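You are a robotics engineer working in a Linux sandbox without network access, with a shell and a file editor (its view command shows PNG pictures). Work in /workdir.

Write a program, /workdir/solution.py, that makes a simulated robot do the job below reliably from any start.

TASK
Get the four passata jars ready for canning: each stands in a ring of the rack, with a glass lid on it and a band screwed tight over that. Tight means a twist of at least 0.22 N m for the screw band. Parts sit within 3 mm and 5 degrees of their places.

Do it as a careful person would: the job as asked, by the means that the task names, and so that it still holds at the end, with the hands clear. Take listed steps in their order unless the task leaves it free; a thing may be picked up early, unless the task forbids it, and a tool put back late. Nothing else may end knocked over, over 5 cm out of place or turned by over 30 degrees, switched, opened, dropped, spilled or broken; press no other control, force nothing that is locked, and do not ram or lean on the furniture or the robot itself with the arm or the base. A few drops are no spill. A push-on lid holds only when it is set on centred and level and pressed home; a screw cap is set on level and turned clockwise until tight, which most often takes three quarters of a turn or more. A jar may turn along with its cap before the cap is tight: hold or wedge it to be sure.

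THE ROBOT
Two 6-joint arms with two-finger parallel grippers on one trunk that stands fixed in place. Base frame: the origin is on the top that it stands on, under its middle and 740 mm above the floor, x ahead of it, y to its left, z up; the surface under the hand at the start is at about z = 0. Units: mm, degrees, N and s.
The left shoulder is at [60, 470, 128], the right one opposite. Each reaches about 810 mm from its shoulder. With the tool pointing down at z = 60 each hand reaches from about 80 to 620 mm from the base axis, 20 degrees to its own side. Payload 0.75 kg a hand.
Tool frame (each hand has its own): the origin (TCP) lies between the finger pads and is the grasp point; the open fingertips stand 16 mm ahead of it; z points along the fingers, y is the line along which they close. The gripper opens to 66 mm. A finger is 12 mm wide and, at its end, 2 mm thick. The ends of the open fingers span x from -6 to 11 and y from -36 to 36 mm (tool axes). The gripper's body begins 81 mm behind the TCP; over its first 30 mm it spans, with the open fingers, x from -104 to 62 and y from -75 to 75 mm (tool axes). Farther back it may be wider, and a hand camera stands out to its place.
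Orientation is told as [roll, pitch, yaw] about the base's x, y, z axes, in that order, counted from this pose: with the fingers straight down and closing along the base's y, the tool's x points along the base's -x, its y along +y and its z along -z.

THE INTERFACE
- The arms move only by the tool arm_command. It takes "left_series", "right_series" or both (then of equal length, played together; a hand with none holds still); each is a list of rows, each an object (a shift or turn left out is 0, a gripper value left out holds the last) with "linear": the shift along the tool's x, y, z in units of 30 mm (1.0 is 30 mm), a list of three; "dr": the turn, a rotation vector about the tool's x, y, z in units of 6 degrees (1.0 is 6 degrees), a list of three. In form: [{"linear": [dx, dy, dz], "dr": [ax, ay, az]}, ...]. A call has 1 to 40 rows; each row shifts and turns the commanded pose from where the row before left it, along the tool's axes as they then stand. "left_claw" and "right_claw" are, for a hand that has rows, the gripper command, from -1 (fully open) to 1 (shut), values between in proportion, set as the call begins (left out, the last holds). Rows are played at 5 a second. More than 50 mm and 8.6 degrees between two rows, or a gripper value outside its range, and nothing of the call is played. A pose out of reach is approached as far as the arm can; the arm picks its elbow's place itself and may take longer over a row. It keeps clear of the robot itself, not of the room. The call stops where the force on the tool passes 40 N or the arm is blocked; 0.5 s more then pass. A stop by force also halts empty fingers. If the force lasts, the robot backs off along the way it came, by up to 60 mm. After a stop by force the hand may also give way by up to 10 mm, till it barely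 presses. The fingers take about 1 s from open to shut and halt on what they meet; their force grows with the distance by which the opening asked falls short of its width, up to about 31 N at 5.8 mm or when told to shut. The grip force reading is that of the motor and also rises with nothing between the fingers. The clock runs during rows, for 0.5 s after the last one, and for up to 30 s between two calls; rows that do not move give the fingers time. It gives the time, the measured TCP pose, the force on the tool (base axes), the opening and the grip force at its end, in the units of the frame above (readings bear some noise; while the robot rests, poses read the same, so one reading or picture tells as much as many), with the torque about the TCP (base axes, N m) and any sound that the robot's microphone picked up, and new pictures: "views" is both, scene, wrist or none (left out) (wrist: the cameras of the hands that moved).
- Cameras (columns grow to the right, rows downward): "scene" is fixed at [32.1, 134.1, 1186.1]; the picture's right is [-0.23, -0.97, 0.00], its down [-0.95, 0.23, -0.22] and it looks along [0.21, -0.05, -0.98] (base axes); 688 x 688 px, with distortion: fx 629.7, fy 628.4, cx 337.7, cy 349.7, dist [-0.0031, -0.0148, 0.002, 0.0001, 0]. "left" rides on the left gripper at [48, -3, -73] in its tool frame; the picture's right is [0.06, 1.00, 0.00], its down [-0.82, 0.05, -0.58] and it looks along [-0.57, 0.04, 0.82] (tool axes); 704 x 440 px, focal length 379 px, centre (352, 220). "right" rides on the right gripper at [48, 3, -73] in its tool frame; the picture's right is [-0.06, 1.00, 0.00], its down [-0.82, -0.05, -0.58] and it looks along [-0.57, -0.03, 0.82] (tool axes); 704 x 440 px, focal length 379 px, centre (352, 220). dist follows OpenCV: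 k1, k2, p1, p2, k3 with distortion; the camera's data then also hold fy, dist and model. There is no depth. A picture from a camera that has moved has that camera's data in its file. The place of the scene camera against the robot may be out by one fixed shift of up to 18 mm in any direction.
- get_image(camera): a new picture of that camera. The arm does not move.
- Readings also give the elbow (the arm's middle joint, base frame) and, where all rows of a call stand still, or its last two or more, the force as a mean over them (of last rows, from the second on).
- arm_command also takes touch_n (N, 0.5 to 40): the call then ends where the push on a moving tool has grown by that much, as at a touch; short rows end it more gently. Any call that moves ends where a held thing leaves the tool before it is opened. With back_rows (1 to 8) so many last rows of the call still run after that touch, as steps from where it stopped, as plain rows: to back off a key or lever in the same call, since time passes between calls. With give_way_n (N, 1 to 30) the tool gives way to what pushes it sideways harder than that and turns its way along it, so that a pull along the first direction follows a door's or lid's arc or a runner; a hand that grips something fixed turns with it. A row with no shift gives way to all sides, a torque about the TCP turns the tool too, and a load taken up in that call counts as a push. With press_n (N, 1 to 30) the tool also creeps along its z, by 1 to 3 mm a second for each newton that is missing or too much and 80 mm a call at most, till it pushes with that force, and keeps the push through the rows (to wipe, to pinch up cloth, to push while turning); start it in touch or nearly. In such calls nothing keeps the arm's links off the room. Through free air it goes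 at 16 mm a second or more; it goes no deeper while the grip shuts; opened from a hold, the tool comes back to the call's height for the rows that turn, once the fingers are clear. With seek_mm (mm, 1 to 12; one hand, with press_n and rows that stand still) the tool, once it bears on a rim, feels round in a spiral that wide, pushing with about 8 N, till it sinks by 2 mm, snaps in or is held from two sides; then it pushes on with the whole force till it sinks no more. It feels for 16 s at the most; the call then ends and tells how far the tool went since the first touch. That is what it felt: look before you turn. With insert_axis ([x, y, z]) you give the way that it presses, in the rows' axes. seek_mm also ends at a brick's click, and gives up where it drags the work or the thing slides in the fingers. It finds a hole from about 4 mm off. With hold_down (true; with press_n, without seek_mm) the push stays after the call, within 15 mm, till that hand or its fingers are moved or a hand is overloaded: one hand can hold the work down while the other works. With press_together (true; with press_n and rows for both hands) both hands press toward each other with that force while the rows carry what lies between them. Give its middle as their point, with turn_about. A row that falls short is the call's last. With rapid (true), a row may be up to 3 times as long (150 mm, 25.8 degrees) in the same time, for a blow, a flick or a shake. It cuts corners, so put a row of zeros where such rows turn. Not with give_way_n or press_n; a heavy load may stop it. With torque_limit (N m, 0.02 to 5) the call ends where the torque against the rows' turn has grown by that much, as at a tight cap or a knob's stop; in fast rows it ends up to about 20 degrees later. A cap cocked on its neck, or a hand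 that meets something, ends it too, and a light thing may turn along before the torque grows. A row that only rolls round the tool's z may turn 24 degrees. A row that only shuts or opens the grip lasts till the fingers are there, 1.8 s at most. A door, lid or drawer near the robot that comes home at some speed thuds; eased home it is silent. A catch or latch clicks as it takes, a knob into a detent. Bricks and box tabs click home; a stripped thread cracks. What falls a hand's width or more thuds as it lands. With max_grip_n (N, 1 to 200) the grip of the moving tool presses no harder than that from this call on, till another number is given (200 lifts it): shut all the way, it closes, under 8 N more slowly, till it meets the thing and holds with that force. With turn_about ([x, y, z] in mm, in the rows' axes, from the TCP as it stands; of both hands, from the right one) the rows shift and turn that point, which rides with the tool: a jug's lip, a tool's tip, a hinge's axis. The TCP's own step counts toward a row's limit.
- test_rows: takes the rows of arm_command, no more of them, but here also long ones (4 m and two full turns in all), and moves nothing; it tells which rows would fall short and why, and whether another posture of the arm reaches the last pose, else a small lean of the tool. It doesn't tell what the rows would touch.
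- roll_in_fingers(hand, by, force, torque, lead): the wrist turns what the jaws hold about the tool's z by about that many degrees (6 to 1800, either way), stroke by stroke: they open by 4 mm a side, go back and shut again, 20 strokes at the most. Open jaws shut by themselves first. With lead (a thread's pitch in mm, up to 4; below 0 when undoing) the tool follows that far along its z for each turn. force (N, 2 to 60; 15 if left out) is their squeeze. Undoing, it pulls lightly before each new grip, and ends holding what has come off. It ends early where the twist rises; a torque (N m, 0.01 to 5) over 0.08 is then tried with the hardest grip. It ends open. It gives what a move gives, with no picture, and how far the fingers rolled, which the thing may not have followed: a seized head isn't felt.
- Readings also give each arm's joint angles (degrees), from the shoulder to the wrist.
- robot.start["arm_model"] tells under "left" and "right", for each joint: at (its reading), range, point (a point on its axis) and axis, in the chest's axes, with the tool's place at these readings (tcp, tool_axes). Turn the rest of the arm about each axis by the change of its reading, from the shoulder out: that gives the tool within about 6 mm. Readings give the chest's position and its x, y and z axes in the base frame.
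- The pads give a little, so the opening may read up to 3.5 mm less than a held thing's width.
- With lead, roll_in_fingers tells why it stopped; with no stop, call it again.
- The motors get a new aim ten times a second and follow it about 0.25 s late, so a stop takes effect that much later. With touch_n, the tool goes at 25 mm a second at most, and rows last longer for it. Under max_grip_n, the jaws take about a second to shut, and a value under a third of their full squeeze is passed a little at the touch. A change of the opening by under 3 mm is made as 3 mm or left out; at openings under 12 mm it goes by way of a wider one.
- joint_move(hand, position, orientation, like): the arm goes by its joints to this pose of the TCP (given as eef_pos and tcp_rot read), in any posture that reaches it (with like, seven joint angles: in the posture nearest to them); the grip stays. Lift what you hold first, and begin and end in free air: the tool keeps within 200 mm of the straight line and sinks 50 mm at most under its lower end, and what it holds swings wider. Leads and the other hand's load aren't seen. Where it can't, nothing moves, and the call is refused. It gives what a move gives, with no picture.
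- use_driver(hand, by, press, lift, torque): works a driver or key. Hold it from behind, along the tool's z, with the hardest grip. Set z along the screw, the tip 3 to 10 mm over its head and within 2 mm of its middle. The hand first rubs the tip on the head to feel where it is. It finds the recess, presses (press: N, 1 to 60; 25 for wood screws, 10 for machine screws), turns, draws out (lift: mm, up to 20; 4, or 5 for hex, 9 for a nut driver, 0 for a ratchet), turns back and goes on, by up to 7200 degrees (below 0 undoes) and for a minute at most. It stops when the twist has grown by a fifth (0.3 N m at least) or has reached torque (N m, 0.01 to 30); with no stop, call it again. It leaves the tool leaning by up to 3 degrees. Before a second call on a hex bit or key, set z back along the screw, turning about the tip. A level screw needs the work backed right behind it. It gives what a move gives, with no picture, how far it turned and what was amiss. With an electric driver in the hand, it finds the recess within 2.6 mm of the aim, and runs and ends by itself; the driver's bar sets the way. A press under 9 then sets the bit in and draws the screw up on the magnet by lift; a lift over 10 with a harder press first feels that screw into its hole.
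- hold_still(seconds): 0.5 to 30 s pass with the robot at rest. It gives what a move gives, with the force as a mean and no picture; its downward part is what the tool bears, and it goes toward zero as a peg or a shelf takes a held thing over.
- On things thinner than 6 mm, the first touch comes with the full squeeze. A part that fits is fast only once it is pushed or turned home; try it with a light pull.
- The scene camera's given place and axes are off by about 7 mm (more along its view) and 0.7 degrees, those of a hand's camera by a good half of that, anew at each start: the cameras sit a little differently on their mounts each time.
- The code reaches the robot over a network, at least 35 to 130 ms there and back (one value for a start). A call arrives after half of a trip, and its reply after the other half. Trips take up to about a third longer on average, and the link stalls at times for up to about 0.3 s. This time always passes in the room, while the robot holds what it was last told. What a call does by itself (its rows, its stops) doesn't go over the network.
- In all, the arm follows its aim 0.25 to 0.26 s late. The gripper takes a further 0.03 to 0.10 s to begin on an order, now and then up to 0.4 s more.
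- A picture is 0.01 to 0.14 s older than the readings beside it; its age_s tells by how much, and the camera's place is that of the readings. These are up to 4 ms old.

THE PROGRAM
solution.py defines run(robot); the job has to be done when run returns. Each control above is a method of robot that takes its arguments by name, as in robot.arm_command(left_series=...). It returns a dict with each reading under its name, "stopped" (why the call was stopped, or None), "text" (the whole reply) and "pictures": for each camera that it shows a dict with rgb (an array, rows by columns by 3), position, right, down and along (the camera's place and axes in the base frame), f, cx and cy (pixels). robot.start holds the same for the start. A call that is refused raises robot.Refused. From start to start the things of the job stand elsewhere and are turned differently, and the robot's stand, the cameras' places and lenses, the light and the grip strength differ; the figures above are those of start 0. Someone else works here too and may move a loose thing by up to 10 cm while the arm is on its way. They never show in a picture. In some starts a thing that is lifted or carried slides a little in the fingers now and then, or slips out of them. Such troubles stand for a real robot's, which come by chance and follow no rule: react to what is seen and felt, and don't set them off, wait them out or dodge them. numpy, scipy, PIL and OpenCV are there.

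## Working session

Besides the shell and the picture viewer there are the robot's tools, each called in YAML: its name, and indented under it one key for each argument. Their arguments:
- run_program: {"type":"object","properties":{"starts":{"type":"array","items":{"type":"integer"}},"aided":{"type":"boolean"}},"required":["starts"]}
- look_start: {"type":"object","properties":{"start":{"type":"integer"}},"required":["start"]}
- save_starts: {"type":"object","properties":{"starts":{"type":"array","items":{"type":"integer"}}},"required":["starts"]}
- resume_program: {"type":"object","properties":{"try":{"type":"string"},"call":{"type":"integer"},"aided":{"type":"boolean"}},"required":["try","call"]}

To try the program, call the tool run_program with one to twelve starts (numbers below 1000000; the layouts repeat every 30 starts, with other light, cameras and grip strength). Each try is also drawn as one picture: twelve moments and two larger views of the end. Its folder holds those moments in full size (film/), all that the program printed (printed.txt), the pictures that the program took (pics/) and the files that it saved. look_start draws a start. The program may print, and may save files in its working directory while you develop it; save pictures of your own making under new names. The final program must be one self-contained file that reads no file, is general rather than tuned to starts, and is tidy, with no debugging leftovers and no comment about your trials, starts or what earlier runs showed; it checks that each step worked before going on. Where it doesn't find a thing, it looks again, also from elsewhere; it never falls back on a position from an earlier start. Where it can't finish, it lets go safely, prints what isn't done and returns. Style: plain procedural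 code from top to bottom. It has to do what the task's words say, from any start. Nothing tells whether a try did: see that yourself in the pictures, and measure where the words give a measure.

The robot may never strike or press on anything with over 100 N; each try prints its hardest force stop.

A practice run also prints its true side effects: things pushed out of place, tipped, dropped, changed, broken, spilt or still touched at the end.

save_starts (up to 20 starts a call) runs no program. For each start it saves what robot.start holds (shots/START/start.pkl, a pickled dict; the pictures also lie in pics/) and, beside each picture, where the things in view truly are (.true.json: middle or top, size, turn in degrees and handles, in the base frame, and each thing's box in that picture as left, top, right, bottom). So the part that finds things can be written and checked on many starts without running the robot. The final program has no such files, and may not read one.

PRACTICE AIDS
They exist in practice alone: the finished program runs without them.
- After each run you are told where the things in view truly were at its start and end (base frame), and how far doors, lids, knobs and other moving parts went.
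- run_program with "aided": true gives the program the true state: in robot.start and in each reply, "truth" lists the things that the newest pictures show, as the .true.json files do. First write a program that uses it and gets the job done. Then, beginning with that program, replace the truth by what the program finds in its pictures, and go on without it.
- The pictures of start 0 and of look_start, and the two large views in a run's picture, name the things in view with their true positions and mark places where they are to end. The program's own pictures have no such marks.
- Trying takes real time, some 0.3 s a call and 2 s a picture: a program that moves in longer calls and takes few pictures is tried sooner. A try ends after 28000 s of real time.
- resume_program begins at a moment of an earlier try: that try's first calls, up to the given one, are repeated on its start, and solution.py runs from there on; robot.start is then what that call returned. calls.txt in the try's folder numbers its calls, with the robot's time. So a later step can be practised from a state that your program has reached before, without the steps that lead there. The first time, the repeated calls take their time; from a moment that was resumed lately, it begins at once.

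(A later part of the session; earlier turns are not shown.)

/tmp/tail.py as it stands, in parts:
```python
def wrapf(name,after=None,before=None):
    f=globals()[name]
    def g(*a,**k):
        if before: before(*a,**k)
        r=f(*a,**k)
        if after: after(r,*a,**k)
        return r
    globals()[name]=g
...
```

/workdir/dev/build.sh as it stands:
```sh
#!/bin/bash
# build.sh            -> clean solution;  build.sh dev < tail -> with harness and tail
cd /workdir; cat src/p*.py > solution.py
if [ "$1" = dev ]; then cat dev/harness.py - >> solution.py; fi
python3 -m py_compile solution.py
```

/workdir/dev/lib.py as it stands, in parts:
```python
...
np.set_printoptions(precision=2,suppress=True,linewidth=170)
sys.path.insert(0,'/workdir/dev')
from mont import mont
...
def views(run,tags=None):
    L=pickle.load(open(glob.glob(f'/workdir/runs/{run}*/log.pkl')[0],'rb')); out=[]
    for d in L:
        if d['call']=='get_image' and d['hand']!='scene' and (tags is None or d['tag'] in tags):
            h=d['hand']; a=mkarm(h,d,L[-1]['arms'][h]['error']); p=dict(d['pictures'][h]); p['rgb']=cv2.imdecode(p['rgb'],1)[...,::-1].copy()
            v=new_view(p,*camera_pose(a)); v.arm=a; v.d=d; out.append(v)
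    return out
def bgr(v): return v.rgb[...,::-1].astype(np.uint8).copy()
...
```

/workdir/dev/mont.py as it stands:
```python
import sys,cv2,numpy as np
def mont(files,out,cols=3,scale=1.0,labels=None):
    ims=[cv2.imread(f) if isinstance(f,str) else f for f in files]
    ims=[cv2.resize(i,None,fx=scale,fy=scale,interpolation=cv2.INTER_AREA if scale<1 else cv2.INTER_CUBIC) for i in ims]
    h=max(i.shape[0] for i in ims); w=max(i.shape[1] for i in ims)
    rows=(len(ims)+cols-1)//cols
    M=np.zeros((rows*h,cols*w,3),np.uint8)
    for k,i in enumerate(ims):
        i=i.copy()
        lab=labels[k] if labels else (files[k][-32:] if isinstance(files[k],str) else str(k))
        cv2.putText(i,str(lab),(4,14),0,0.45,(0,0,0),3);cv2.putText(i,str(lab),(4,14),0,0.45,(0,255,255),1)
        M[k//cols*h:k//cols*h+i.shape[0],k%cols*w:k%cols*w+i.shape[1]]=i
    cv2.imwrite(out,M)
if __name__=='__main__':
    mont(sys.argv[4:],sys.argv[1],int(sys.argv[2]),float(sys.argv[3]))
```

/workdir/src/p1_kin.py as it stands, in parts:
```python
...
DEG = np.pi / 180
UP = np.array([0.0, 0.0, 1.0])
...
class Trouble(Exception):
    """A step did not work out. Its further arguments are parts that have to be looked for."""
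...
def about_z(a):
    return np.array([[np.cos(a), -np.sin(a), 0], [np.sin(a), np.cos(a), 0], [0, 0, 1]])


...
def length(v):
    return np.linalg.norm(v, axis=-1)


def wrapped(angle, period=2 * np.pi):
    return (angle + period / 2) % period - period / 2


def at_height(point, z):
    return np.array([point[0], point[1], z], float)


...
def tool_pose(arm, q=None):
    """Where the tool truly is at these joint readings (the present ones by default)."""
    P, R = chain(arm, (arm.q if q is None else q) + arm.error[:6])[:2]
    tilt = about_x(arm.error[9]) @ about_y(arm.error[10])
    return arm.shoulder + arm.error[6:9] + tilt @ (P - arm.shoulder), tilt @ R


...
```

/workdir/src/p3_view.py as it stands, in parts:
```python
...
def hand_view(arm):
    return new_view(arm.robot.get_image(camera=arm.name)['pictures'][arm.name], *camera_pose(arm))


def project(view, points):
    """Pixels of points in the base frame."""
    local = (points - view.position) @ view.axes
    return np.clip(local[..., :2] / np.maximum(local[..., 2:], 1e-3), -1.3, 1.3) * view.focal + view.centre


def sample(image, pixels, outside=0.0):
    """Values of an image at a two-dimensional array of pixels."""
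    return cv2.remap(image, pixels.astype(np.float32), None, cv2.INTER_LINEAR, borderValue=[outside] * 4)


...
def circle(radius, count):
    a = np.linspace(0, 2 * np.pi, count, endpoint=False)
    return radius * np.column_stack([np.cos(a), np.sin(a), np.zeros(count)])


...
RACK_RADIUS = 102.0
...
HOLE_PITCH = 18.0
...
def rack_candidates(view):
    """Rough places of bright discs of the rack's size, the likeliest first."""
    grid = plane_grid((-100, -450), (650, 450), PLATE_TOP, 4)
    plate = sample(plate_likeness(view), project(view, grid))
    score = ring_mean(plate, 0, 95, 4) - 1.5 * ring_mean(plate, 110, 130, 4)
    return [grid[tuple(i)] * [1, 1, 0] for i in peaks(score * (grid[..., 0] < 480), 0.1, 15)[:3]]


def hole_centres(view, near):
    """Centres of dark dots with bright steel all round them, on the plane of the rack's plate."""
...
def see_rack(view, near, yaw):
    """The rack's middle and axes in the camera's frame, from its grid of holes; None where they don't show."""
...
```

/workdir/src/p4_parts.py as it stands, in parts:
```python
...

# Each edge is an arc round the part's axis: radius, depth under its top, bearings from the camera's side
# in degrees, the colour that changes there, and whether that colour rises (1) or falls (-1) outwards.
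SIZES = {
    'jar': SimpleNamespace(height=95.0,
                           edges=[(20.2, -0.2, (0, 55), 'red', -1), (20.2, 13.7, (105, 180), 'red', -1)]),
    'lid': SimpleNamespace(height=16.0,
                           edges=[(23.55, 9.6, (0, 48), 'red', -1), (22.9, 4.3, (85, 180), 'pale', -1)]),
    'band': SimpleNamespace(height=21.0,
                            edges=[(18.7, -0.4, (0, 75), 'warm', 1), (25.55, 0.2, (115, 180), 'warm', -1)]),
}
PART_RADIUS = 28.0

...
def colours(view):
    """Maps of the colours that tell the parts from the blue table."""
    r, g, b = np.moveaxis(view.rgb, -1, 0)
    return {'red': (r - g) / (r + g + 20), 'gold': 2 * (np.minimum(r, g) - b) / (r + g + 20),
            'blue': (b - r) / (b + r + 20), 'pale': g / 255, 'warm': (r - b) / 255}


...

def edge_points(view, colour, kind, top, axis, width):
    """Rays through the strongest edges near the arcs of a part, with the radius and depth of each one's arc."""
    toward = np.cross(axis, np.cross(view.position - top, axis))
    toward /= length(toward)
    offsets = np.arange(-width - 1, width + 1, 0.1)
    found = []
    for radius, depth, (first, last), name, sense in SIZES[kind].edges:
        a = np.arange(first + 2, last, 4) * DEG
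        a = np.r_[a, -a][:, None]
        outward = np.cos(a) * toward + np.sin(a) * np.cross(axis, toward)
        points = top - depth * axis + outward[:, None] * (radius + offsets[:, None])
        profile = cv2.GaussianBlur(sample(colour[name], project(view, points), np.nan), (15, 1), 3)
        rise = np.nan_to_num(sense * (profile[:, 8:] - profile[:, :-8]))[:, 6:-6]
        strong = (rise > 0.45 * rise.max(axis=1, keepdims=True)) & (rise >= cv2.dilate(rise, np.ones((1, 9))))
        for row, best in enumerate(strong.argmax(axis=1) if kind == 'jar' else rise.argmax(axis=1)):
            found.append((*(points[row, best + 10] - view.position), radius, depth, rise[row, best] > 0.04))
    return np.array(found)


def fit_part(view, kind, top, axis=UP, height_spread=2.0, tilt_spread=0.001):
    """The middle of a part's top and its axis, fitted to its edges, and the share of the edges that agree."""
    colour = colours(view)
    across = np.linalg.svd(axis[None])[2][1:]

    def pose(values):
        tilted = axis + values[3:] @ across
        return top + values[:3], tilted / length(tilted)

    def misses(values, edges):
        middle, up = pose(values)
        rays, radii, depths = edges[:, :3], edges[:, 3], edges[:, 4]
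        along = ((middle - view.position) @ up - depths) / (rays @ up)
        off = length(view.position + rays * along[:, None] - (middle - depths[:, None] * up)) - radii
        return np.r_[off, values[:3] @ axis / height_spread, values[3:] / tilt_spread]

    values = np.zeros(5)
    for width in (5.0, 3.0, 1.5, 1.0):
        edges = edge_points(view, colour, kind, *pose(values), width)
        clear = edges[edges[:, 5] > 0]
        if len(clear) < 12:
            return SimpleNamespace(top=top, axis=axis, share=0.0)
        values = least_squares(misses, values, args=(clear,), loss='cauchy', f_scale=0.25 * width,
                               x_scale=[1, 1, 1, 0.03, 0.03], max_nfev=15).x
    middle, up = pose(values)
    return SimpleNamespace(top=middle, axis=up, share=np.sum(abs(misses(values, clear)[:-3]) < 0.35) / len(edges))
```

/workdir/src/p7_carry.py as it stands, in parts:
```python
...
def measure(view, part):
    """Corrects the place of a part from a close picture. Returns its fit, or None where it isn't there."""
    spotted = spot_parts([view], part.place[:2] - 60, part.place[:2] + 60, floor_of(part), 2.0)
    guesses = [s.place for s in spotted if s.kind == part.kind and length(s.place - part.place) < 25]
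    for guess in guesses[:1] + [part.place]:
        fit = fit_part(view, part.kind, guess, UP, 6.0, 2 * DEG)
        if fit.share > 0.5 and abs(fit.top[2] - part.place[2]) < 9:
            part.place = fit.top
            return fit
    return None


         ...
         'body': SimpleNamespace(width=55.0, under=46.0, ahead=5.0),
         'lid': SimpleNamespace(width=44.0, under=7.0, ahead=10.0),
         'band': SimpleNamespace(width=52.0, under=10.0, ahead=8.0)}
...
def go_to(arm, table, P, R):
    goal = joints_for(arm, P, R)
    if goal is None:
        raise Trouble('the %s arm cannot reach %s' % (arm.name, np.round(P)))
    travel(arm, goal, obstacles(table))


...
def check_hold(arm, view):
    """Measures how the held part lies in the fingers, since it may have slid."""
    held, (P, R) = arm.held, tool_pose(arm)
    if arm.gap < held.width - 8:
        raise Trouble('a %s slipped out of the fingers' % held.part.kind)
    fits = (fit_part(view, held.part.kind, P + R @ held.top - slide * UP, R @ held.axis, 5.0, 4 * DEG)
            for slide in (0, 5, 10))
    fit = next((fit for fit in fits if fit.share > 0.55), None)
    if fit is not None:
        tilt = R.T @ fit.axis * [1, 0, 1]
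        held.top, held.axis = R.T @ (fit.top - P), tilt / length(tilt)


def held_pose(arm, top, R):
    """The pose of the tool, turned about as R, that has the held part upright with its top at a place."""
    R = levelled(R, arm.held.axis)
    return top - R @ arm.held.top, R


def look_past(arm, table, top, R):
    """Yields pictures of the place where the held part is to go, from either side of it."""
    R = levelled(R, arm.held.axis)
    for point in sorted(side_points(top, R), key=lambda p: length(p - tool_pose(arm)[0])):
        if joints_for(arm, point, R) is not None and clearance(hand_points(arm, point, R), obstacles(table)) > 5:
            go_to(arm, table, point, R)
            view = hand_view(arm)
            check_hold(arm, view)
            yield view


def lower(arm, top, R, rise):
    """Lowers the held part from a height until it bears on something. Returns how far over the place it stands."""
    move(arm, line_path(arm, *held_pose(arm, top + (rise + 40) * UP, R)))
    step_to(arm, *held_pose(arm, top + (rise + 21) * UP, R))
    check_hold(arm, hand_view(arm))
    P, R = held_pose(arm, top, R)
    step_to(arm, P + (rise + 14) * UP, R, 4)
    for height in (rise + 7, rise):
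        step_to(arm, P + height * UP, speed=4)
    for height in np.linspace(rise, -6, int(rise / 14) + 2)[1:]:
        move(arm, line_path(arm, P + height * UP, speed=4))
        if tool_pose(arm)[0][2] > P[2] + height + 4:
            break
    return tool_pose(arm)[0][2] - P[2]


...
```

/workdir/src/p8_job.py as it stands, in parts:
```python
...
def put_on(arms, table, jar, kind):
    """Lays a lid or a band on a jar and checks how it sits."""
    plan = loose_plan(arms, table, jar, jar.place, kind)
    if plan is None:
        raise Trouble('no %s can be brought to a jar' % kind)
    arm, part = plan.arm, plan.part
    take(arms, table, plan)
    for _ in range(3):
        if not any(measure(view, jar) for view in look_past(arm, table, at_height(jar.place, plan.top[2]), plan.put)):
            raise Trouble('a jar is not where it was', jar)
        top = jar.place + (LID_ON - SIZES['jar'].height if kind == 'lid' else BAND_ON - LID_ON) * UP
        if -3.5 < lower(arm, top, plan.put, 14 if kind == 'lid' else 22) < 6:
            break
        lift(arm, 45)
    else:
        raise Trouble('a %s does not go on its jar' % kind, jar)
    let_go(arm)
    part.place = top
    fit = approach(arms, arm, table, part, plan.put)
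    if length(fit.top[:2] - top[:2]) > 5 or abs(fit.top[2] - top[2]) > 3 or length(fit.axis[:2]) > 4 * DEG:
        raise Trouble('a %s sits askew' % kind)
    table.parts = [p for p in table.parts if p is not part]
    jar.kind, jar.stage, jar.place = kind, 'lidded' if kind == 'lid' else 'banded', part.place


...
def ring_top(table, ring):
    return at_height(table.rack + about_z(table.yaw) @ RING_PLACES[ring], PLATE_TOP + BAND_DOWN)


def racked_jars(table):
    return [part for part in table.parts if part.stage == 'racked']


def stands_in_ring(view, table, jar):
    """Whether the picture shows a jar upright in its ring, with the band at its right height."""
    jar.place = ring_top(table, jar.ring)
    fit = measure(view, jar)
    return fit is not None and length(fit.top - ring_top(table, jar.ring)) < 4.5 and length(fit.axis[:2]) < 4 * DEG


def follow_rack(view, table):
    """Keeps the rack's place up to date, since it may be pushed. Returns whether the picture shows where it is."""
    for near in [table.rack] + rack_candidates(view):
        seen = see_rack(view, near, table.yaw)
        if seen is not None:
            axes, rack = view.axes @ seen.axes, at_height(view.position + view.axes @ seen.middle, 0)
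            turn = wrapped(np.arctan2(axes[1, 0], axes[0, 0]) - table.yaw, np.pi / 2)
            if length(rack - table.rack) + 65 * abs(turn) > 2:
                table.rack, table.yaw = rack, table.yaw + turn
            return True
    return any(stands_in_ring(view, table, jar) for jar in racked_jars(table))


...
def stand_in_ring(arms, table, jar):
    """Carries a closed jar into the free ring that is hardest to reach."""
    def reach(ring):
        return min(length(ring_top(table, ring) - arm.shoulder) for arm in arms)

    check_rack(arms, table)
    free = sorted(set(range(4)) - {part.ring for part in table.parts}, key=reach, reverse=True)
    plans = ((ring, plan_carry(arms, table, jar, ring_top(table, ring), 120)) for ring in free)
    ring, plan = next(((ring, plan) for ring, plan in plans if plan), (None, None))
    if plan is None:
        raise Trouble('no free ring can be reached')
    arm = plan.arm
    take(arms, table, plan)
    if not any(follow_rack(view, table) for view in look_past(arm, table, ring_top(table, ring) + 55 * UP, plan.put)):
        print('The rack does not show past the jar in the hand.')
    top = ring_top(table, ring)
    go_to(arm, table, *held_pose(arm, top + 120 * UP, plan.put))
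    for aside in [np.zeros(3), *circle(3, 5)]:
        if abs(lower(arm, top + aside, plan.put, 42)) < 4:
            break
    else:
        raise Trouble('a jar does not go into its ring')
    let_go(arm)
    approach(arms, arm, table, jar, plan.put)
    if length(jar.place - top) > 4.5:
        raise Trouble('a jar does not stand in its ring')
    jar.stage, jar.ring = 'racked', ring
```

```bash
cd /workdir; cat > /tmp/a.py <<'EOF'
import sys; sys.path.insert(0,'/workdir/dev')
from lib import *
import lib
src=open('/workdir/src/p4_parts.py').read()
ns=dict(vars(lib)); exec(src.replace("(23.55, 9.6, (0, 48), 'red', -1)","(22.35, 8.9, (0, 52), 'red', 1)").replace("if kind == 'jar' else rise.argmax","if name == 'red' else rise.argmax"),ns)
G={}
for run in('019','018','017_start11','017_start15','017_start17','017_start19','017_start22','017_start24','016_start6'):
  for v in views(run):
    P,R=tool_pose(v.arm)
    if v.d.get('kind')=='lid': top=v.d['place']; tag='m%d'%(top[2]>50)+('far' if length(v.position-top)>140 else '')
    elif v.d['arms'][v.arm.name]['held']=='lid' and {'look_past','lower'}&set(v.d['stack']): top=P+R@[0,0,3.5]; tag='held'+('L' if 'lower' in v.d['stack'] else '')
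    else: continue
    a=(5.,4*DEG) if 'held' in tag else (6.,2*DEG); st=top+np.random.default_rng(v.d['n']).normal(0,1,3)*('held' not in tag)
    f=fit_part(v,'lid',st,UP,*a); g=ns['fit_part'](v,'lid',st,UP,*a)
    G.setdefault(tag,[]).append(np.r_[R.T@(g.top-f.top),(R.T@(g.axis-f.axis))[0]/DEG,f.share,g.share])
    if tag=='heldL' and f.share<.9 or g.share<.8: print(run,v.d['n'],tag,(R.T@(g.top-P)).round(1),(g.axis[:2]/DEG).round(1),G[tag][-1])
for k,x in G.items(): x=np.array(x); print(k,len(x),'med',np.median(x,0),'mad',1.48*np.median(abs(x-np.median(x,0)),0),'min share',x[:,4:].min(0))
EOF
python3 /tmp/a.py | cut -c1-180
```

```text
019 142 heldL [ 0.4 -0.2  3. ] [-0.2 -0.4] [ -5.77  -0.01   2.12 -10.65   0.71   0.99]
019 171 heldL [ 1.1 -0.1  3.4] [-0.3 -0.6] [ -6.89   0.17   2.65 -12.91   0.65   1.  ]
019 202 heldL [ 1.9 -0.1  3.1] [-0.3 -0.5] [ -5.51   0.04   2.18 -10.03   0.69   1.  ]
019 256 heldL [-0.9 -0.1  3.6] [-0.4 -0.3] [ 0.52  0.03 -0.32  0.59  0.78  0.96]
019 267 heldL [-0.9 -0.1  3.7] [-0.4 -0.7] [ 0.5   0.05 -0.24  0.7   0.76  0.99]
019 278 heldL [-1.4 -0.2  4.7] [0.1 0.1] [ 0.49  0.02 -0.39  0.42  0.76  0.96]
019 462 heldL [ 0.3 -0.1  5.9] [-0.1 -0.9] [ 0.5   0.01 -0.26  0.69  0.75  0.96]
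019 481 m1far [-2.5 82.  67.8] [-5.9  0.1] [ 0.29 -0.71 -0.73 -0.19  0.57  0.57]
019 661 heldL [-0.7 -0.1  5.7] [-0.2 -0.3] [ 0.5   0.06 -0.4   0.46  0.79  0.99]
019 671 heldL [-1.4 -0.2  6. ] [-0.3 -0.6] [ 0.51  0.   -0.3   0.63  0.81  0.99]
019 690 m1far [-10.7 -81.9  73.7] [-0. -0.] [ 0.03  0.15 -0.2  -0.08  0.68  0.69]
019 855 heldL [ 0.7 -0.2  3.5] [-0. -1.] [ 0.6   0.03 -0.25  1.01  0.75  1.  ]
019 876 m1far [-10.   82.6  73.4] [-0.3  0.3] [ 0.02 -0.05 -0.    0.02  0.75  0.78]
018 143 heldL [0.5 0.  2.3] [-0.3 -0.6] [ 0.52 -0.   -0.26  0.68  0.83  0.92]
017_start11 206 m0 [ 3.2 -0.  22.1] [ 0. -0.] [0.   0.   0.   0.   0.11 0.11]
017_start11 211 m0 [-8.2 -0.3 23.1] [0.2 0.1] [ 0.18  0.01 -0.06 -0.01  0.35  0.38]
017_start11 229 m0 [-11.   -0.4  30. ] [0.  0.1] [ 0.03 -0.01 -0.11 -0.05  0.18  0.14]
017_start11 234 m0 [-8.4 -0.4 21.4] [ 2.8 13. ] [  1.43  -0.03  -2.34 -13.02   0.39   0.41]
017_start11 245 m0 [ 3.8  0.5 15.9] [ 0.1 -0. ] [0.   0.   0.   0.   0.12 0.12]
017_start11 250 m0 [ 4.1  1.6 21.3] [-0.1  0.1] [0.   0.   0.   0.   0.11 0.11]
017_start11 261 m0 [ 3.5 -1.  18.2] [-0.  0.] [0.   0.   0.   0.   0.11 0.11]
017_start11 266 m0 [-9.7 -0.2 23.8] [-0.2  0.1] [ 0.39  0.04 -0.28  0.06  0.36  0.35]
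017_start15 320 m0 [-8.1  0.9 21.3] [-0. -0.] [ 0.2   0.06  0.32 -0.07  0.4   0.34]
017_start15 325 m0 [ 1.8 -1.1 44. ] [0. 0.] [10.2  -2.27 22.37 -4.93  0.76  0.  ]
017_start15 377 m0far [-12.8   0.4  65.4] [0.5 6.9] [-4.23  0.32  3.65 -6.62  1.    0.77]
017_start15 391 m0 [ 4.2  0.9 20.2] [-0.  0.] [0.   0.   0.   0.   0.11 0.11]
017_start15 396 m0 [ 3.3  1.1 22.1] [ 0. -0.] [0.   0.   0.   0.   0.1  0.09]
017_start15 401 m0far [-12.2  -3.2  70.2] [-6.6  0.2] [-4.2   0.03  3.69 -6.81  1.    0.69]
017_start15 408 m0 [-8.1  1.4 39.2] [0. 0.] [0.   0.   0.   0.   0.08 0.08]
017_start15 413 m0 [ 3.  -1.1 39.7] [0. 0.] [0. 0. 0. 0. 0. 0.]
017_start15 427 m0 [-6.3 -0.7 22. ] [ 7.3 16.5] [ 0.6   0.03 -0.67  0.38  0.39  0.42]
017_start15 432 m0 [-6.4 -0.7 22.7] [ 8.9 17.1] [  1.23   0.06  -0.69 -18.89   0.33   0.42]
017_start17 194 m0far [-8.2 -0.4 63.1] [ 0. -0.] [ 0.05  0.06 -0.01  0.12  1.    0.65]
017_start17 208 m0 [-7.3  0.4 22.8] [-4.7 -2.7] [ 0.23  0.11 -0.3  -0.06  0.78  0.74]
017_start17 213 m0 [-7.9  0.3 24.1] [0.2 0.1] [ 0.2  -0.03  0.   -0.03  0.42  0.39]
017_start17 232 m0 [ 1.3 -1.  28.6] [ 0. -0.] [0.   0.   0.   0.   0.1  0.09]
017_start17 237 m0 [-9.3  0.5 29.9] [0.1 0.1] [ 0.38 -0.06 -0.49 -0.02  0.33  0.18]
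017_start17 251 m0 [-9.4  1.6 33.5] [-0.  0.] [-0.02 -0.    0.02 -0.    0.1   0.11]
017_start17 256 m0 [-9.1  5.3 35.1] [-0.1  0. ] [-5.16  2.55  9.59 -0.05  0.08  0.09]
017_start17 261 m0far [-3.3 -2.  65.5] [0. 0.] [-0.04  0.02  0.09  0.08  1.    0.65]
017_start17 271 m0 [-7.1  0.2 20.7] [16.3  2.8] [ 0.6  -0.07 -0.95  0.53  0.42  0.46]
017_start17 276 m0 [-0.1 -0.2 22.5] [-0.  0.] [0.   0.   0.   0.   0.07 0.07]
017_start19 204 m0 [-11.1  -0.1  38.4] [-0. -0.] [ 0.65  0.08 -1.3  -0.01  0.22  0.16]
017_start19 209 m0 [-10.1   0.7  33.5] [-0.  -0.1] [ 0.43  0.21 -0.72 -0.04  0.29  0.2 ]
017_start19 214 m0far [-14.1  -0.1  66.5] [ 7.5 -0.2] [-4.   -0.31  3.05 -7.4   1.    0.65]
017_start19 224 m0 [-6.9 -0.1 22. ] [0.1 0. ] [ 0.45  0.02 -0.47 -0.03  0.36  0.35]
017_start19 229 m0 [ 0.3  0.6 46.3] [0. 0.] [0. 0. 0. 0. 0. 0.]
017_start19 242 m0 [-6.6 -0.6 22.3] [0.1 0.1] [0.29 0.06 0.08 0.01 0.38 0.35]
017_start19 247 m0 [ 3.8  1.3 21.2] [ 0. -0.] [0.   0.   0.   0.   0.1  0.09]
017_start19 261 m0 [-9.1 -0.1 33.9] [-0. -0.] [-0.46  0.04  2.37 -0.    0.22  0.05]
017_start19 266 m0 [-10.4  -1.9  31.6] [0.1 0.1] [ -1.78   2.77 -10.17  -0.15   0.15   0.3 ]
017_start22 211 m0 [-2.5 -1.5 39.2] [-0.  0.] [-4.81 -1.77 -4.18  0.03  0.    0.08]
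017_start22 216 m0 [ 2.2 -0.3 19.9] [-0.  -0.1] [ 9.55 -0.25 -0.98  0.07  0.39  0.12]
017_start22 221 m0far [-10.4  -1.1  67.3] [7.  2.4] [-3.98 -0.02  3.06 -7.31  1.    0.66]
017_start22 238 m0 [-8.6 -1.  30.6] [0.1 0.1] [ 0.79  0.3  -1.6  -0.04  0.25  0.27]
017_start22 243 m0 [ 0.4 -0.3 42.3] [0. 0.] [0. 0. 0. 0. 0. 0.]
017_start22 248 m0far [-13.3  -4.   68.4] [ 7.3 -0. ] [-4.25 -0.    3.45 -7.15  1.    0.78]
017_start22 258 m0 [ 3.5 -0.4 21.4] [-0. -0.] [-1.23  1.01 -0.19  0.01  0.08  0.14]
017_start22 263 m0 [ 2.3 -0.3 26.7] [ 0. -0.] [  0.79  -1.95 -13.68  -0.04   0.     0.11]
017_start22 277 m0 [ 4.2 -0.7 45.7] [0. 0.] [0. 0. 0. 0. 0. 0.]
017_start22 282 m0 [ 3.  -4.5 45.5] [0. 0.] [0. 0. 0. 0. 0. 0.]
017_start24 204 m0 [ 4.8 -1.2 20.9] [ 0. -0.] [0.   0.   0.   0.   0.08 0.08]
017_start24 209 m0 [-10.6   0.4  36.5] [-0.1  0.1] [ 0.88 -0.37 -2.4   0.01  0.17  0.12]
017_start24 229 m0 [-1.8  0.3 33.4] [ 0.  -0.1] [-1.08 -0.21 -1.5  -0.02  0.1   0.05]
017_start24 234 m0 [-2.7  1.3 32.5] [-0.  -0.1] [-1.26  1.31 -8.44  0.03  0.    0.07]
017_start24 248 m0 [-0.5  0.7 44.5] [0. 0.] [0. 0. 0. 0. 0. 0.]
017_start24 253 m0 [-12.3  -1.9  36.8] [0.  0.1] [ 0.78 -0.27 -1.82 -0.04  0.22  0.22]
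017_start24 264 m0 [-14.6  -1.1  43.3] [-0.  0.] [ 0.12  0.06  0.02 -0.01  0.14  0.12]
017_start24 269 m0 [-13.4  -1.2  42.1] [ 0. -0.] [-0.12  0.01  0.03 -0.    0.08  0.09]
016_start6 190 m0far [-14.2  -0.9  65.2] [7.3 0. ] [-4.21 -0.13  3.41 -7.26  1.    0.78]
016_start6 204 m0 [-6.2 -0.5 22.8] [ 0.2 -0. ] [-8.73 -1.43  2.36 -0.2   0.1   0.35]
016_start6 209 m0 [ 0.7  0.4 26.9] [-0. -0.] [0.   0.   0.   0.   0.07 0.07]
016_start6 214 m0far [-16.3  -1.7  66. ] [ 7.3 -0. ] [-4.27 -0.35  3.44 -7.14  1.    0.72]
016_start6 226 m0 [-7.3  0.3 28.6] [ 0.1 -0.1] [-0.3   0.37  0.64  0.04  0.32  0.23]
016_start6 231 m0 [-8.5  0.7 32.7] [ 0.1 -0.1] [ 0.27  0.03  0.17 -0.01  0.25  0.28]
016_start6 236 m0far [-11.5  -1.5  67.4] [5.8 5.2] [-4.1  -0.76  3.35 -7.48  1.    0.74]
016_start6 241 m0 [-6.  -0.  26.6] [0.1 0. ] [ 0.31  0.01 -0.27 -0.01  0.28  0.27]
016_start6 246 m0 [ 4.9  0.6 25.5] [ 0. -0.] [0.   0.   0.   0.   0.08 0.08]
016_start6 251 m0far [-12.3  -2.   67.1] [ 7.7 -0.2] [-4.18  0.02  3.53 -7.33  1.    0.8 ]
016_start6 260 m0 [-7.8 -0.4 24. ] [ 0.3 -0.2] [ 0.39  0.07 -0.34 -0.12  0.29  0.32]
016_start6 265 m0 [ 1.3  0.3 25.7] [0.  0.1] [0.   0.   0.   0.   0.08 0.08]
016_start6 272 m0far [  2.6  -1.2 179.8] [0. 0.] [-0.12  0.    0.39 -0.02  0.79  0.66]
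m0 100 med [ 0.27  0.01 -0.22  0.03  0.39  0.39] mad [0.24 0.04 0.24 0.23 0.58 0.57] min share [0. 0.]
held 14 med [ 0.43  0.02 -0.25  0.56  0.99  0.99] mad [0.02 0.03 0.05 0.2  0.02 0.02] min share [0.79 0.81]
heldL 14 med [ 0.49  0.03 -0.26  0.59  0.77  0.99] mad [0.05 0.03 0.07 0.17 0.07 0.02] min share [0.65 0.92]
m1 5 med [ 0.31  0.01 -0.36  0.39  0.97  1.  ] mad [0.06 0.02 0.14 0.05 0.04 0.  ] min share [0.92 1.  ]
m1far 5 med [ 0.25 -0.37 -0.44 -0.05  0.75  0.78] mad [0.06 0.48 0.36 0.11 0.25 0.2 ] min share [0.57 0.57]
m0far 55 med [-0.11 -0.    0.13 -0.02  1.    0.99] mad [0.25 0.07 0.27 0.21 0.   0.02] min share [0.79 0.65]
```

```bash
cd /workdir; cp src/p4_parts.py /tmp/p4_old.py; python3 - <<'EOF'
def sub(f,a,b,cnt=1):
    s=open(f).read(); assert s.count(a)>=1,(f,a); open(f,'w').write(s.replace(a,b,cnt))
f='src/p4_parts.py'; s=open(f).read()
a=s.index('# Each edge is'); b=s.index('PART_RADIUS = 28.0')
s=s[:a]+'''# Each edge is an arc round the part's axis: radius, depth under its top, bearings from the camera's side
# in degrees, the colour that changes there, whether that colour rises (1) or falls (-1) outwards, and
# whether it is the innermost such change rather than the strongest.
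JAR_EDGES = [(20.2, -0.2, (0, 55), 'red', -1, True), (20.2, 13.7, (105, 180), 'red', -1, True)]
LID_EDGES = [(23.55, 9.6, (0, 48), 'red', -1, False), (22.9, 4.3, (85, 180), 'pale', -1, False)]
HELD_LID_EDGES = [(22.48, 8.9, (0, 52), 'red', 1, True), LID_EDGES[1]]
BAND_EDGES = [(18.7, -0.4, (0, 75), 'warm', 1, False), (25.55, 0.2, (115, 180), 'warm', -1, False)]
SIZES = {'jar': SimpleNamespace(height=95.0, edges=JAR_EDGES, held_edges=JAR_EDGES),
         'lid': SimpleNamespace(height=16.0, edges=LID_EDGES, held_edges=HELD_LID_EDGES),
         'band': SimpleNamespace(height=21.0, edges=BAND_EDGES, held_edges=BAND_EDGES)}
'''+s[b:]
a=s.index('def edge_points')
s=s[:a]+'''def edge_points(view, colour, edges, top, axis, width):
    """Rays through the edges near the arcs of a part, with the radius and depth of each one's arc."""
    toward = np.cross(axis, np.cross(view.position - top, axis))
    toward /= length(toward)
    offsets = np.arange(-width - 1, width + 1, 0.1)
    found = []
    for radius, depth, (first, last), name, sense, innermost in edges:
        a = np.arange(first + 2, last, 4) * DEG
        a = np.r_[a, -a][:, None]
        outward = np.cos(a) * toward + np.sin(a) * np.cross(axis, toward)
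        points = top - depth * axis + outward[:, None] * (radius + offsets[:, None])
        profile = cv2.GaussianBlur(sample(colour[name], project(view, points), np.nan), (15, 1), 3)
        rise = np.nan_to_num(sense * (profile[:, 8:] - profile[:, :-8]))[:, 6:-6]
        strong = (rise > 0.45 * rise.max(axis=1, keepdims=True)) & (rise >= cv2.dilate(rise, np.ones((1, 9))))
        for row, best in enumerate(strong.argmax(axis=1) if innermost else rise.argmax(axis=1)):
            found.append((*(points[row, best + 10] - view.position), radius, depth, rise[row, best] > 0.04))
    return np.array(found)


def fit_edges(view, colour, edges, top, axis, early_tilt):
    """The middle of a part's top and its axis, fitted to its edges, and the share of the edges that agree."""
    across = np.linalg.svd(axis[None])[2][1:]

    def pose(values):
        tilted = axis + values[3:] @ across
        return top + values[:3], tilted / length(tilted)

    def misses(values, points, tilt):
        middle, up = pose(values)
        rays, radii, depths = points[:, :3], points[:, 3], points[:, 4]
        along = ((middle - view.position) @ up - depths) / (rays @ up)
        off = length(view.position + rays * along[:, None] - (middle - depths[:, None] * up)) - radii
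        return np.r_[off, values[:3] @ axis / 6, values[3:] / tilt]

    values = np.zeros(5)
    for width, tilt in ((5.0, early_tilt), (3.0, early_tilt), (1.5, 3 * DEG), (1.0, 3 * DEG)):
        points = edge_points(view, colour, edges, *pose(values), width)
        clear = points[points[:, 5] > 0]
        if len(clear) < 12:
            return SimpleNamespace(top=top, axis=axis, share=0.0)
        values = least_squares(misses, values, args=(clear, tilt), loss='cauchy', f_scale=0.25 * width,
                               x_scale=[1, 1, 1, 0.03, 0.03], max_nfev=15).x
    middle, up = pose(values)
    return SimpleNamespace(top=middle, axis=up, share=np.sum(abs(misses(values, clear, tilt)[:-3]) < 0.35) / len(points))


def fit_part(view, edges, guesses, axis=UP):
    """The best fit of a part's edges from these guesses of its top, first as it should stand and then tilted."""
    colour, fits = colours(view), []
    for early_tilt in (0.001, 4 * DEG):
        for top in guesses:
            fits.append(fit_edges(view, colour, edges, top, axis, early_tilt))
            if fits[-1].share > 0.9:
                return fits[-1]
    return max(fits, key=lambda fit: fit.share - length(np.cross(fit.axis, axis)))
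'''
open(f,'w').write(s)
sub('src/p7_carry.py','''    for guess in guesses[:1] + [part.place]:
        fit = fit_part(view, part.kind, guess, UP, 6.0, 2 * DEG)
        if fit.share > 0.5 and abs(fit.top[2] - part.place[2]) < 9:
            part.place = fit.top
            return fit
    return None
''','''    fit = fit_part(view, SIZES[part.kind].edges, [part.place] + guesses[:1])
    if fit.share < 0.55 or abs(fit.top[2] - part.place[2]) > 9:
        return None
    part.place = fit.top
    return fit
''')
sub('src/p7_carry.py','''    fits = (fit_part(view, held.part.kind, P + R @ held.top - slide * UP, R @ held.axis, 5.0, 4 * DEG)
            for slide in (0, 5, 10))
    fit = next((fit for fit in fits if fit.share > 0.55), None)
    if fit is not None:
''','''    guesses = [P + R @ held.top - slide * UP for slide in (0, 5, 10)]
    fit = fit_part(view, SIZES[held.part.kind].held_edges, guesses, R @ held.axis)
    if fit.share > 0.55:
''')
EOF
cat > /tmp/a.py <<'EOF'
import sys; sys.path.insert(0,'/workdir/dev')
from lib import *
import lib
old=dict(vars(lib)); exec(open('/tmp/p4_old.py').read(),old)
G={}; rng=np.random.default_rng(0); t0=time.time()
for run in('019','018'):
  for v in views(run):
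    P,R=tool_pose(v.arm); held=v.d['arms'][v.arm.name]['held']; jobs=[]
    if 'place' in v.d and 'check_rack' not in v.d['stack'] and v.d['tag']!='tight': jobs.append((v.d['kind'],v.d['place'],'m%d'%(v.d['place'][2]>50)+('side' if 'look_past' in v.d['stack'] else ''),'edges'))
    if held and {'look_past','lower','tighten'}&set(v.d['stack']): jobs.append((held,P+R@[0,0,{'lid':4,'band':-1,'jar':-3}[held]],'held','held_edges'))
    for k,top,tag,e in jobs:
        ref=fit_part(v,getattr(SIZES[k],e),[top])
        for rep in range(2):
            st=ref.top+rng.normal(0,1.5,3)
            f=old['fit_part'](v,k,st,UP,6.,2*DEG); g=fit_part(v,getattr(SIZES[k],e),[st])
            G.setdefault(k+tag,[]).append(np.r_[length(f.top-ref.top),length(g.top-ref.top),g.share,(R.T@(g.axis-f.axis))[0]/DEG,(R.T@(g.top-f.top))[0],length(g.axis[:2])/DEG])
for k,x in sorted(G.items()): x=np.array(x); print(k,len(x),'old>1',(x[:,0]>1).sum(),'new>1',(x[:,1]>1).sum(),'max %.1f'%x[:,1].max(),'share',np.percentile(x[:,2],[0,10,50]),'diff',np.median(x[:,3:5],0),'tilt',np.percentile(x[:,5],[50,100]))
print(time.time()-t0)
EOF
python3 /tmp/a.py | cut -c1-180
```

```text
bandheld 64 old>1 0 new>1 0 max 0.1 share [0.86 0.96 1.  ] diff [-0.  0.] tilt [0.56 5.12]
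bandm0 20 old>1 0 new>1 0 max 0.1 share [0.97 0.97 1.  ] diff [0.   0.01] tilt [0.25 5.02]
bandm1 104 old>1 0 new>1 0 max 0.1 share [0.99 1.   1.  ] diff [-0.03  0.  ] tilt [0.24 0.58]
jarheld 20 old>1 0 new>1 0 max 0.1 share [0.97 0.97 0.97] diff [-0.  0.] tilt [0.19 0.58]
jarm1 20 old>1 0 new>1 0 max 0.2 share [1. 1. 1.] diff [-0.01  0.  ] tilt [0.08 0.24]
jarm1side 22 old>1 0 new>1 0 max 0.4 share [1. 1. 1.] diff [ 0.01 -0.  ] tilt [0.13 0.21]
lidheld 56 old>1 4 new>1 0 max 0.0 share [0.81 0.89 0.99] diff [0.4  0.28] tilt [ 0.42 12.61]
lidm0 32 old>1 0 new>1 0 max 0.1 share [1. 1. 1.] diff [-0.01 -0.  ] tilt [0.08 0.31]
lidm1 10 old>1 0 new>1 0 max 0.1 share [0.92 0.92 0.97] diff [-0. -0.] tilt [0.09 0.45]
lidm1side 10 old>1 0 new>1 0 max 0.3 share [0.68 0.68 0.92] diff [0.02 0.  ] tilt [0.28 0.52]
13.843860626220703
```

```bash
cd /workdir; sed -i "s/(22.48, 8.9/(22.7, 8.9/" src/p4_parts.py; python3 /tmp/a.py | grep lidheld; cat > /tmp/b.py <<'EOF'
import sys; sys.path.insert(0,'/workdir/dev')
from lib import *
ims=[]
for v in views('019',['tight']):
    if 'look_past' in v.d['stack']:
        im=bgr(v); rack=np.array([207.3,-74.4,0]); dots=hole_centres(v,rack)
        for p in project(v,dots): cv2.circle(im,tuple(p.astype(int)),2,(0,0,255),-1)
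        cv2.putText(im,'%d %d %s'%(v.d['n'],len(dots),see_rack(v,rack,-9.8*DEG) is not None),(10,30),0,1,(0,255,0),2); ims.append(im)
print(len(ims)); ims=(ims*2)[:6]
cv2.imwrite('/tmp/m.png',np.vstack([np.hstack(ims[i:i+2]) for i in(0,2,4)]))
EOF
python3 /tmp/b.py
```

```text
lidheld 56 old>1 4 new>1 0 max 0.1 share [0.81 0.91 0.99] diff [0.1  0.01] tilt [ 0.27 12.97]
6
```

View /tmp/m.png

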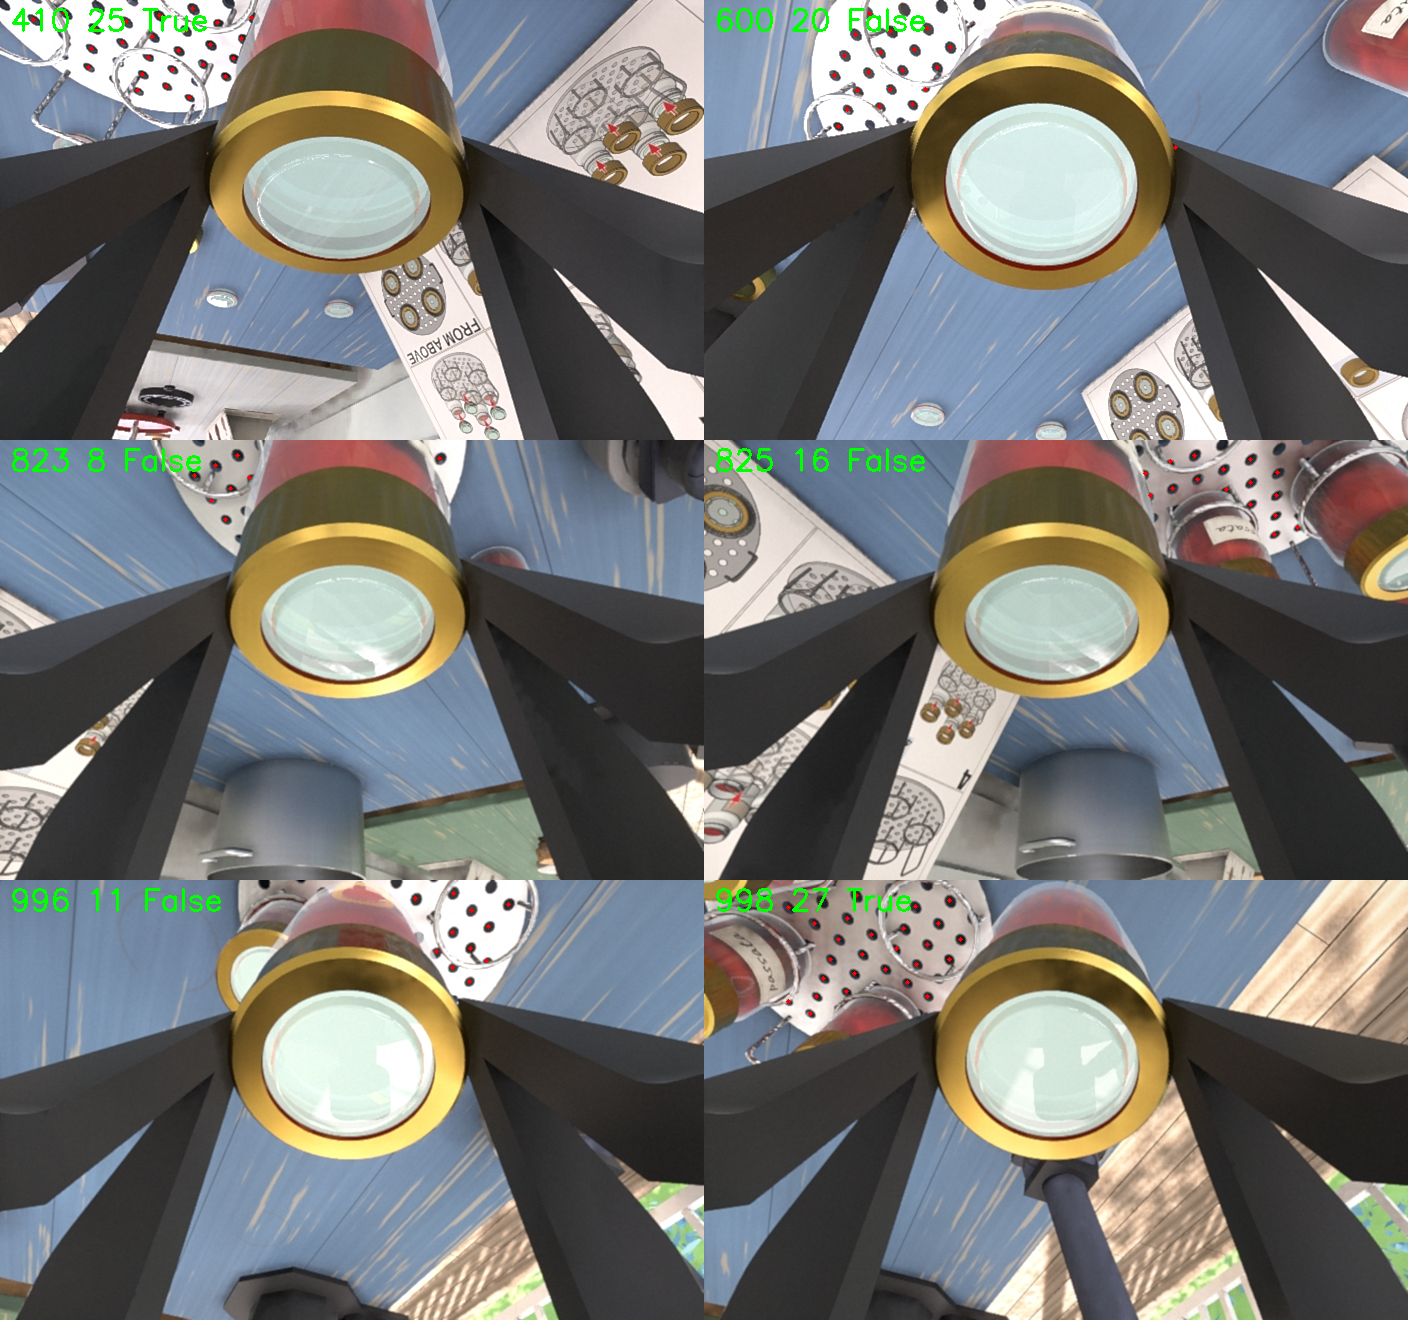

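```bash
cd /workdir; cat > /tmp/b.py <<'EOF'
import sys; sys.path.insert(0,'/workdir/dev')
from lib import *
for v in views('019',['tight']):
    if {'look_past','lower'}&set(v.d['stack']):
        rack=np.array([207.3,-74.4,0]); index=(hole_centres(v,rack)-rack)[:,:2]@about_z(-9.8*DEG)[:2,:2]/HOLE_PITCH
        e=length(index-np.round(index))*18
        print(v.d['n'],v.d['stack'][1],len(index),((e<3.6)&(length(index)<5.5)).sum(),np.median(e).round(1) if len(e) else '')
EOF
python3 /tmp/b.py
```

```text
410 look_past 25 0 12.4
414 lower 11 0 12.6
600 look_past 20 0 12.5
604 lower 9 0 12.5
613 lower 7 0 12.4
823 look_past 8 0 12.2
825 look_past 16 0 12.2
829 lower 9 0 12.0
996 look_past 11 0 12.6
998 look_past 27 0 12.4
1002 lower 15 0 12.5
```

```bash
cd /workdir; sed -i 's#/HOLE_PITCH$#/HOLE_PITCH#; s#e=length(index-np.round(index))\*18#e=length(wrapped(index-.5,1))*18#' /tmp/b.py; python3 /tmp/b.py; python3 - <<'EOF'
def sub(f,a,b,cnt=1):
    s=open(f).read(); assert s.count(a)>=1,(f,a); open(f,'w').write(s.replace(a,b,cnt))
f='src/p8_job.py'
sub(f,'''    """Whether the picture shows a jar upright in its ring, with the band at its right height."""
    jar.place = ring_top(table, jar.ring)
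    fit = measure(view, jar)
    return fit is not None and length(fit.top - ring_top(table, jar.ring)) < 4.5 and length(fit.axis[:2]) < 4 * DEG


def follow_rack(view, table):
    """Keeps the rack's place up to date, since it may be pushed. Returns whether the picture shows where it is."""
    for near in [table.rack] + rack_candidates(view):
        seen = see_rack(view, near, table.yaw)
        if seen is not None:
            axes, rack = view.axes @ seen.axes, at_height(view.position + view.axes @ seen.middle, 0)
            turn = wrapped(np.arctan2(axes[1, 0], axes[0, 0]) - table.yaw, np.pi / 2)
            if length(rack - table.rack) + 65 * abs(turn) > 2:
                table.rack, table.yaw = rack, table.yaw + turn
            return True
    return any(stands_in_ring(view, table, jar) for jar in racked_jars(table))
''','''    """Whether a picture from afar shows that a jar is still in its ring."""
    jar.place = ring_top(table, jar.ring)
    fit = fit_part(view, BAND_EDGES, [jar.place])
    return fit.share > 0.55 and length(fit.top - jar.place) < 9


def rack_stays(view, table):
    """Whether the holes that a picture shows lie where the rack is thought to be."""
    index = (hole_centres(view, table.rack) - table.rack) @ about_z(table.yaw)[:, :2] / HOLE_PITCH
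    fitting = (length(wrapped(index - 0.5, 1)) * HOLE_PITCH < 3) & (length(index) * HOLE_PITCH < RACK_RADIUS)
    return fitting.sum() >= max(4, 0.6 * len(index))


def follow_rack(view, table):
    """Keeps the rack's place up to date, since it may be pushed. Returns whether the picture shows where it is."""
    for near in [table.rack] + rack_candidates(view):
        seen = see_rack(view, near, table.yaw)
        if seen is not None:
            axes, rack = view.axes @ seen.axes, at_height(view.position + view.axes @ seen.middle, 0)
            turn = wrapped(np.arctan2(axes[1, 0], axes[0, 0]) - table.yaw, np.pi / 2)
            if length(rack - table.rack) + 65 * abs(turn) > 3:
                table.rack, table.yaw = rack, table.yaw + turn
            return True
    return rack_stays(view, table)
''')
sub(f,'''    if not any(follow_rack(view, table) for view in look_past(arm, table, ring_top(table, ring) + 55 * UP, plan.put)):
        print('The rack does not show past the jar in the hand.')
    top = ring_top(table, ring)
    go_to(arm, table, *held_pose(arm, top + 120 * UP, plan.put))
''','''    top = ring_top(table, ring)
    go_to(arm, table, *held_pose(arm, top + 120 * UP, plan.put))
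    if not rack_stays(hand_view(arm), table):
        if not any(rack_stays(view, table) for view in look_past(arm, table, top + 55 * UP, plan.put)):
            raise Trouble('the rack is not where it was')
        go_to(arm, table, *held_pose(arm, top + 120 * UP, plan.put))
''')
sub(f,"14 if kind == 'lid' else 22) < 6:","14 if kind == 'lid' else 22) < 6.5:")
sub('src/p7_carry.py',"'lid': SimpleNamespace(width=44.0, under=7.0, ahead=10.0)","'lid': SimpleNamespace(width=44.0, under=5.5, ahead=10.5)")
sub('src/p7_carry.py',"P[2] + height + 4:","P[2] + height + 7:")
EOF
cat > /tmp/b.py <<'EOF'
import sys; sys.path.insert(0,'/workdir/dev')
from lib import *
for v in views('019',['tight']):
    if 'check_rack' in v.d['stack']:
        table=SimpleNamespace(rack=np.array([207.3,-74.4,0]),yaw=-9.8*DEG); out=[]
        for r in range(4):
            f=fit_part(v,BAND_EDGES,[ring_top(table,r)]); out.append('%.2f/%.1f'%(f.share,length(f.top-ring_top(table,r))))
        print(v.d['n'],rack_stays(v,table),len(hole_centres(v,table.rack)),*out)
EOF
python3 /tmp/b.py
```

```text
410 look_past 25 25 0.4
414 lower 11 11 0.1
600 look_past 20 19 0.2
604 lower 9 9 0.3
613 lower 7 7 0.4
823 look_past 8 8 0.5
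825 look_past 16 16 0.6
829 lower 9 8 0.7
996 look_past 11 11 0.2
998 look_past 27 27 0.4
1002 lower 15 14 0.3
397 True 66 0.00/0.0 0.00/0.0 0.00/0.0 0.00/0.0
587 True 61 0.49/0.4 0.00/0.0 0.00/0.0 0.00/0.0
589 True 60 0.61/3.5 0.00/0.0 0.00/0.0 0.00/0.0
812 True 51 0.57/5.6 0.00/0.0 0.61/2.2 0.00/0.0
976 True 34 0.84/4.3 0.74/5.0 0.69/6.7 0.00/0.0
978 True 36 0.61/4.0 0.76/5.4 0.81/4.7 0.00/0.0
981 True 50 0.94/5.5 0.64/4.9 1.00/4.1 0.00/0.0
984 True 37 0.97/2.1 0.97/3.6 0.60/7.3 0.00/0.0
1016 True 27 1.00/4.0 0.90/2.3 1.00/4.4 1.00/3.6
1018 False 17 0.64/4.2 0.89/5.4 0.73/6.8 0.67/4.2
```

```bash
cd /workdir; sed -i 's/return fit.share > 0.55 and length(fit.top - jar.place) < 9/return fit.share > 0.5 and length(fit.top - jar.place) < 10/' src/p8_job.py; cat >> dev/tail.py <<'EOF'
wrapf('rack_stays',lambda r,*a:r or print('   rack_stays False',sys._getframe(2).f_code.co_name))
def _end(r,*a): print('.')
EOF
dev/build.sh dev < dev/tail.py; grep -l -i "not where\|None" runs/01[67]*/printed.txt
```

```text
(no output)
```

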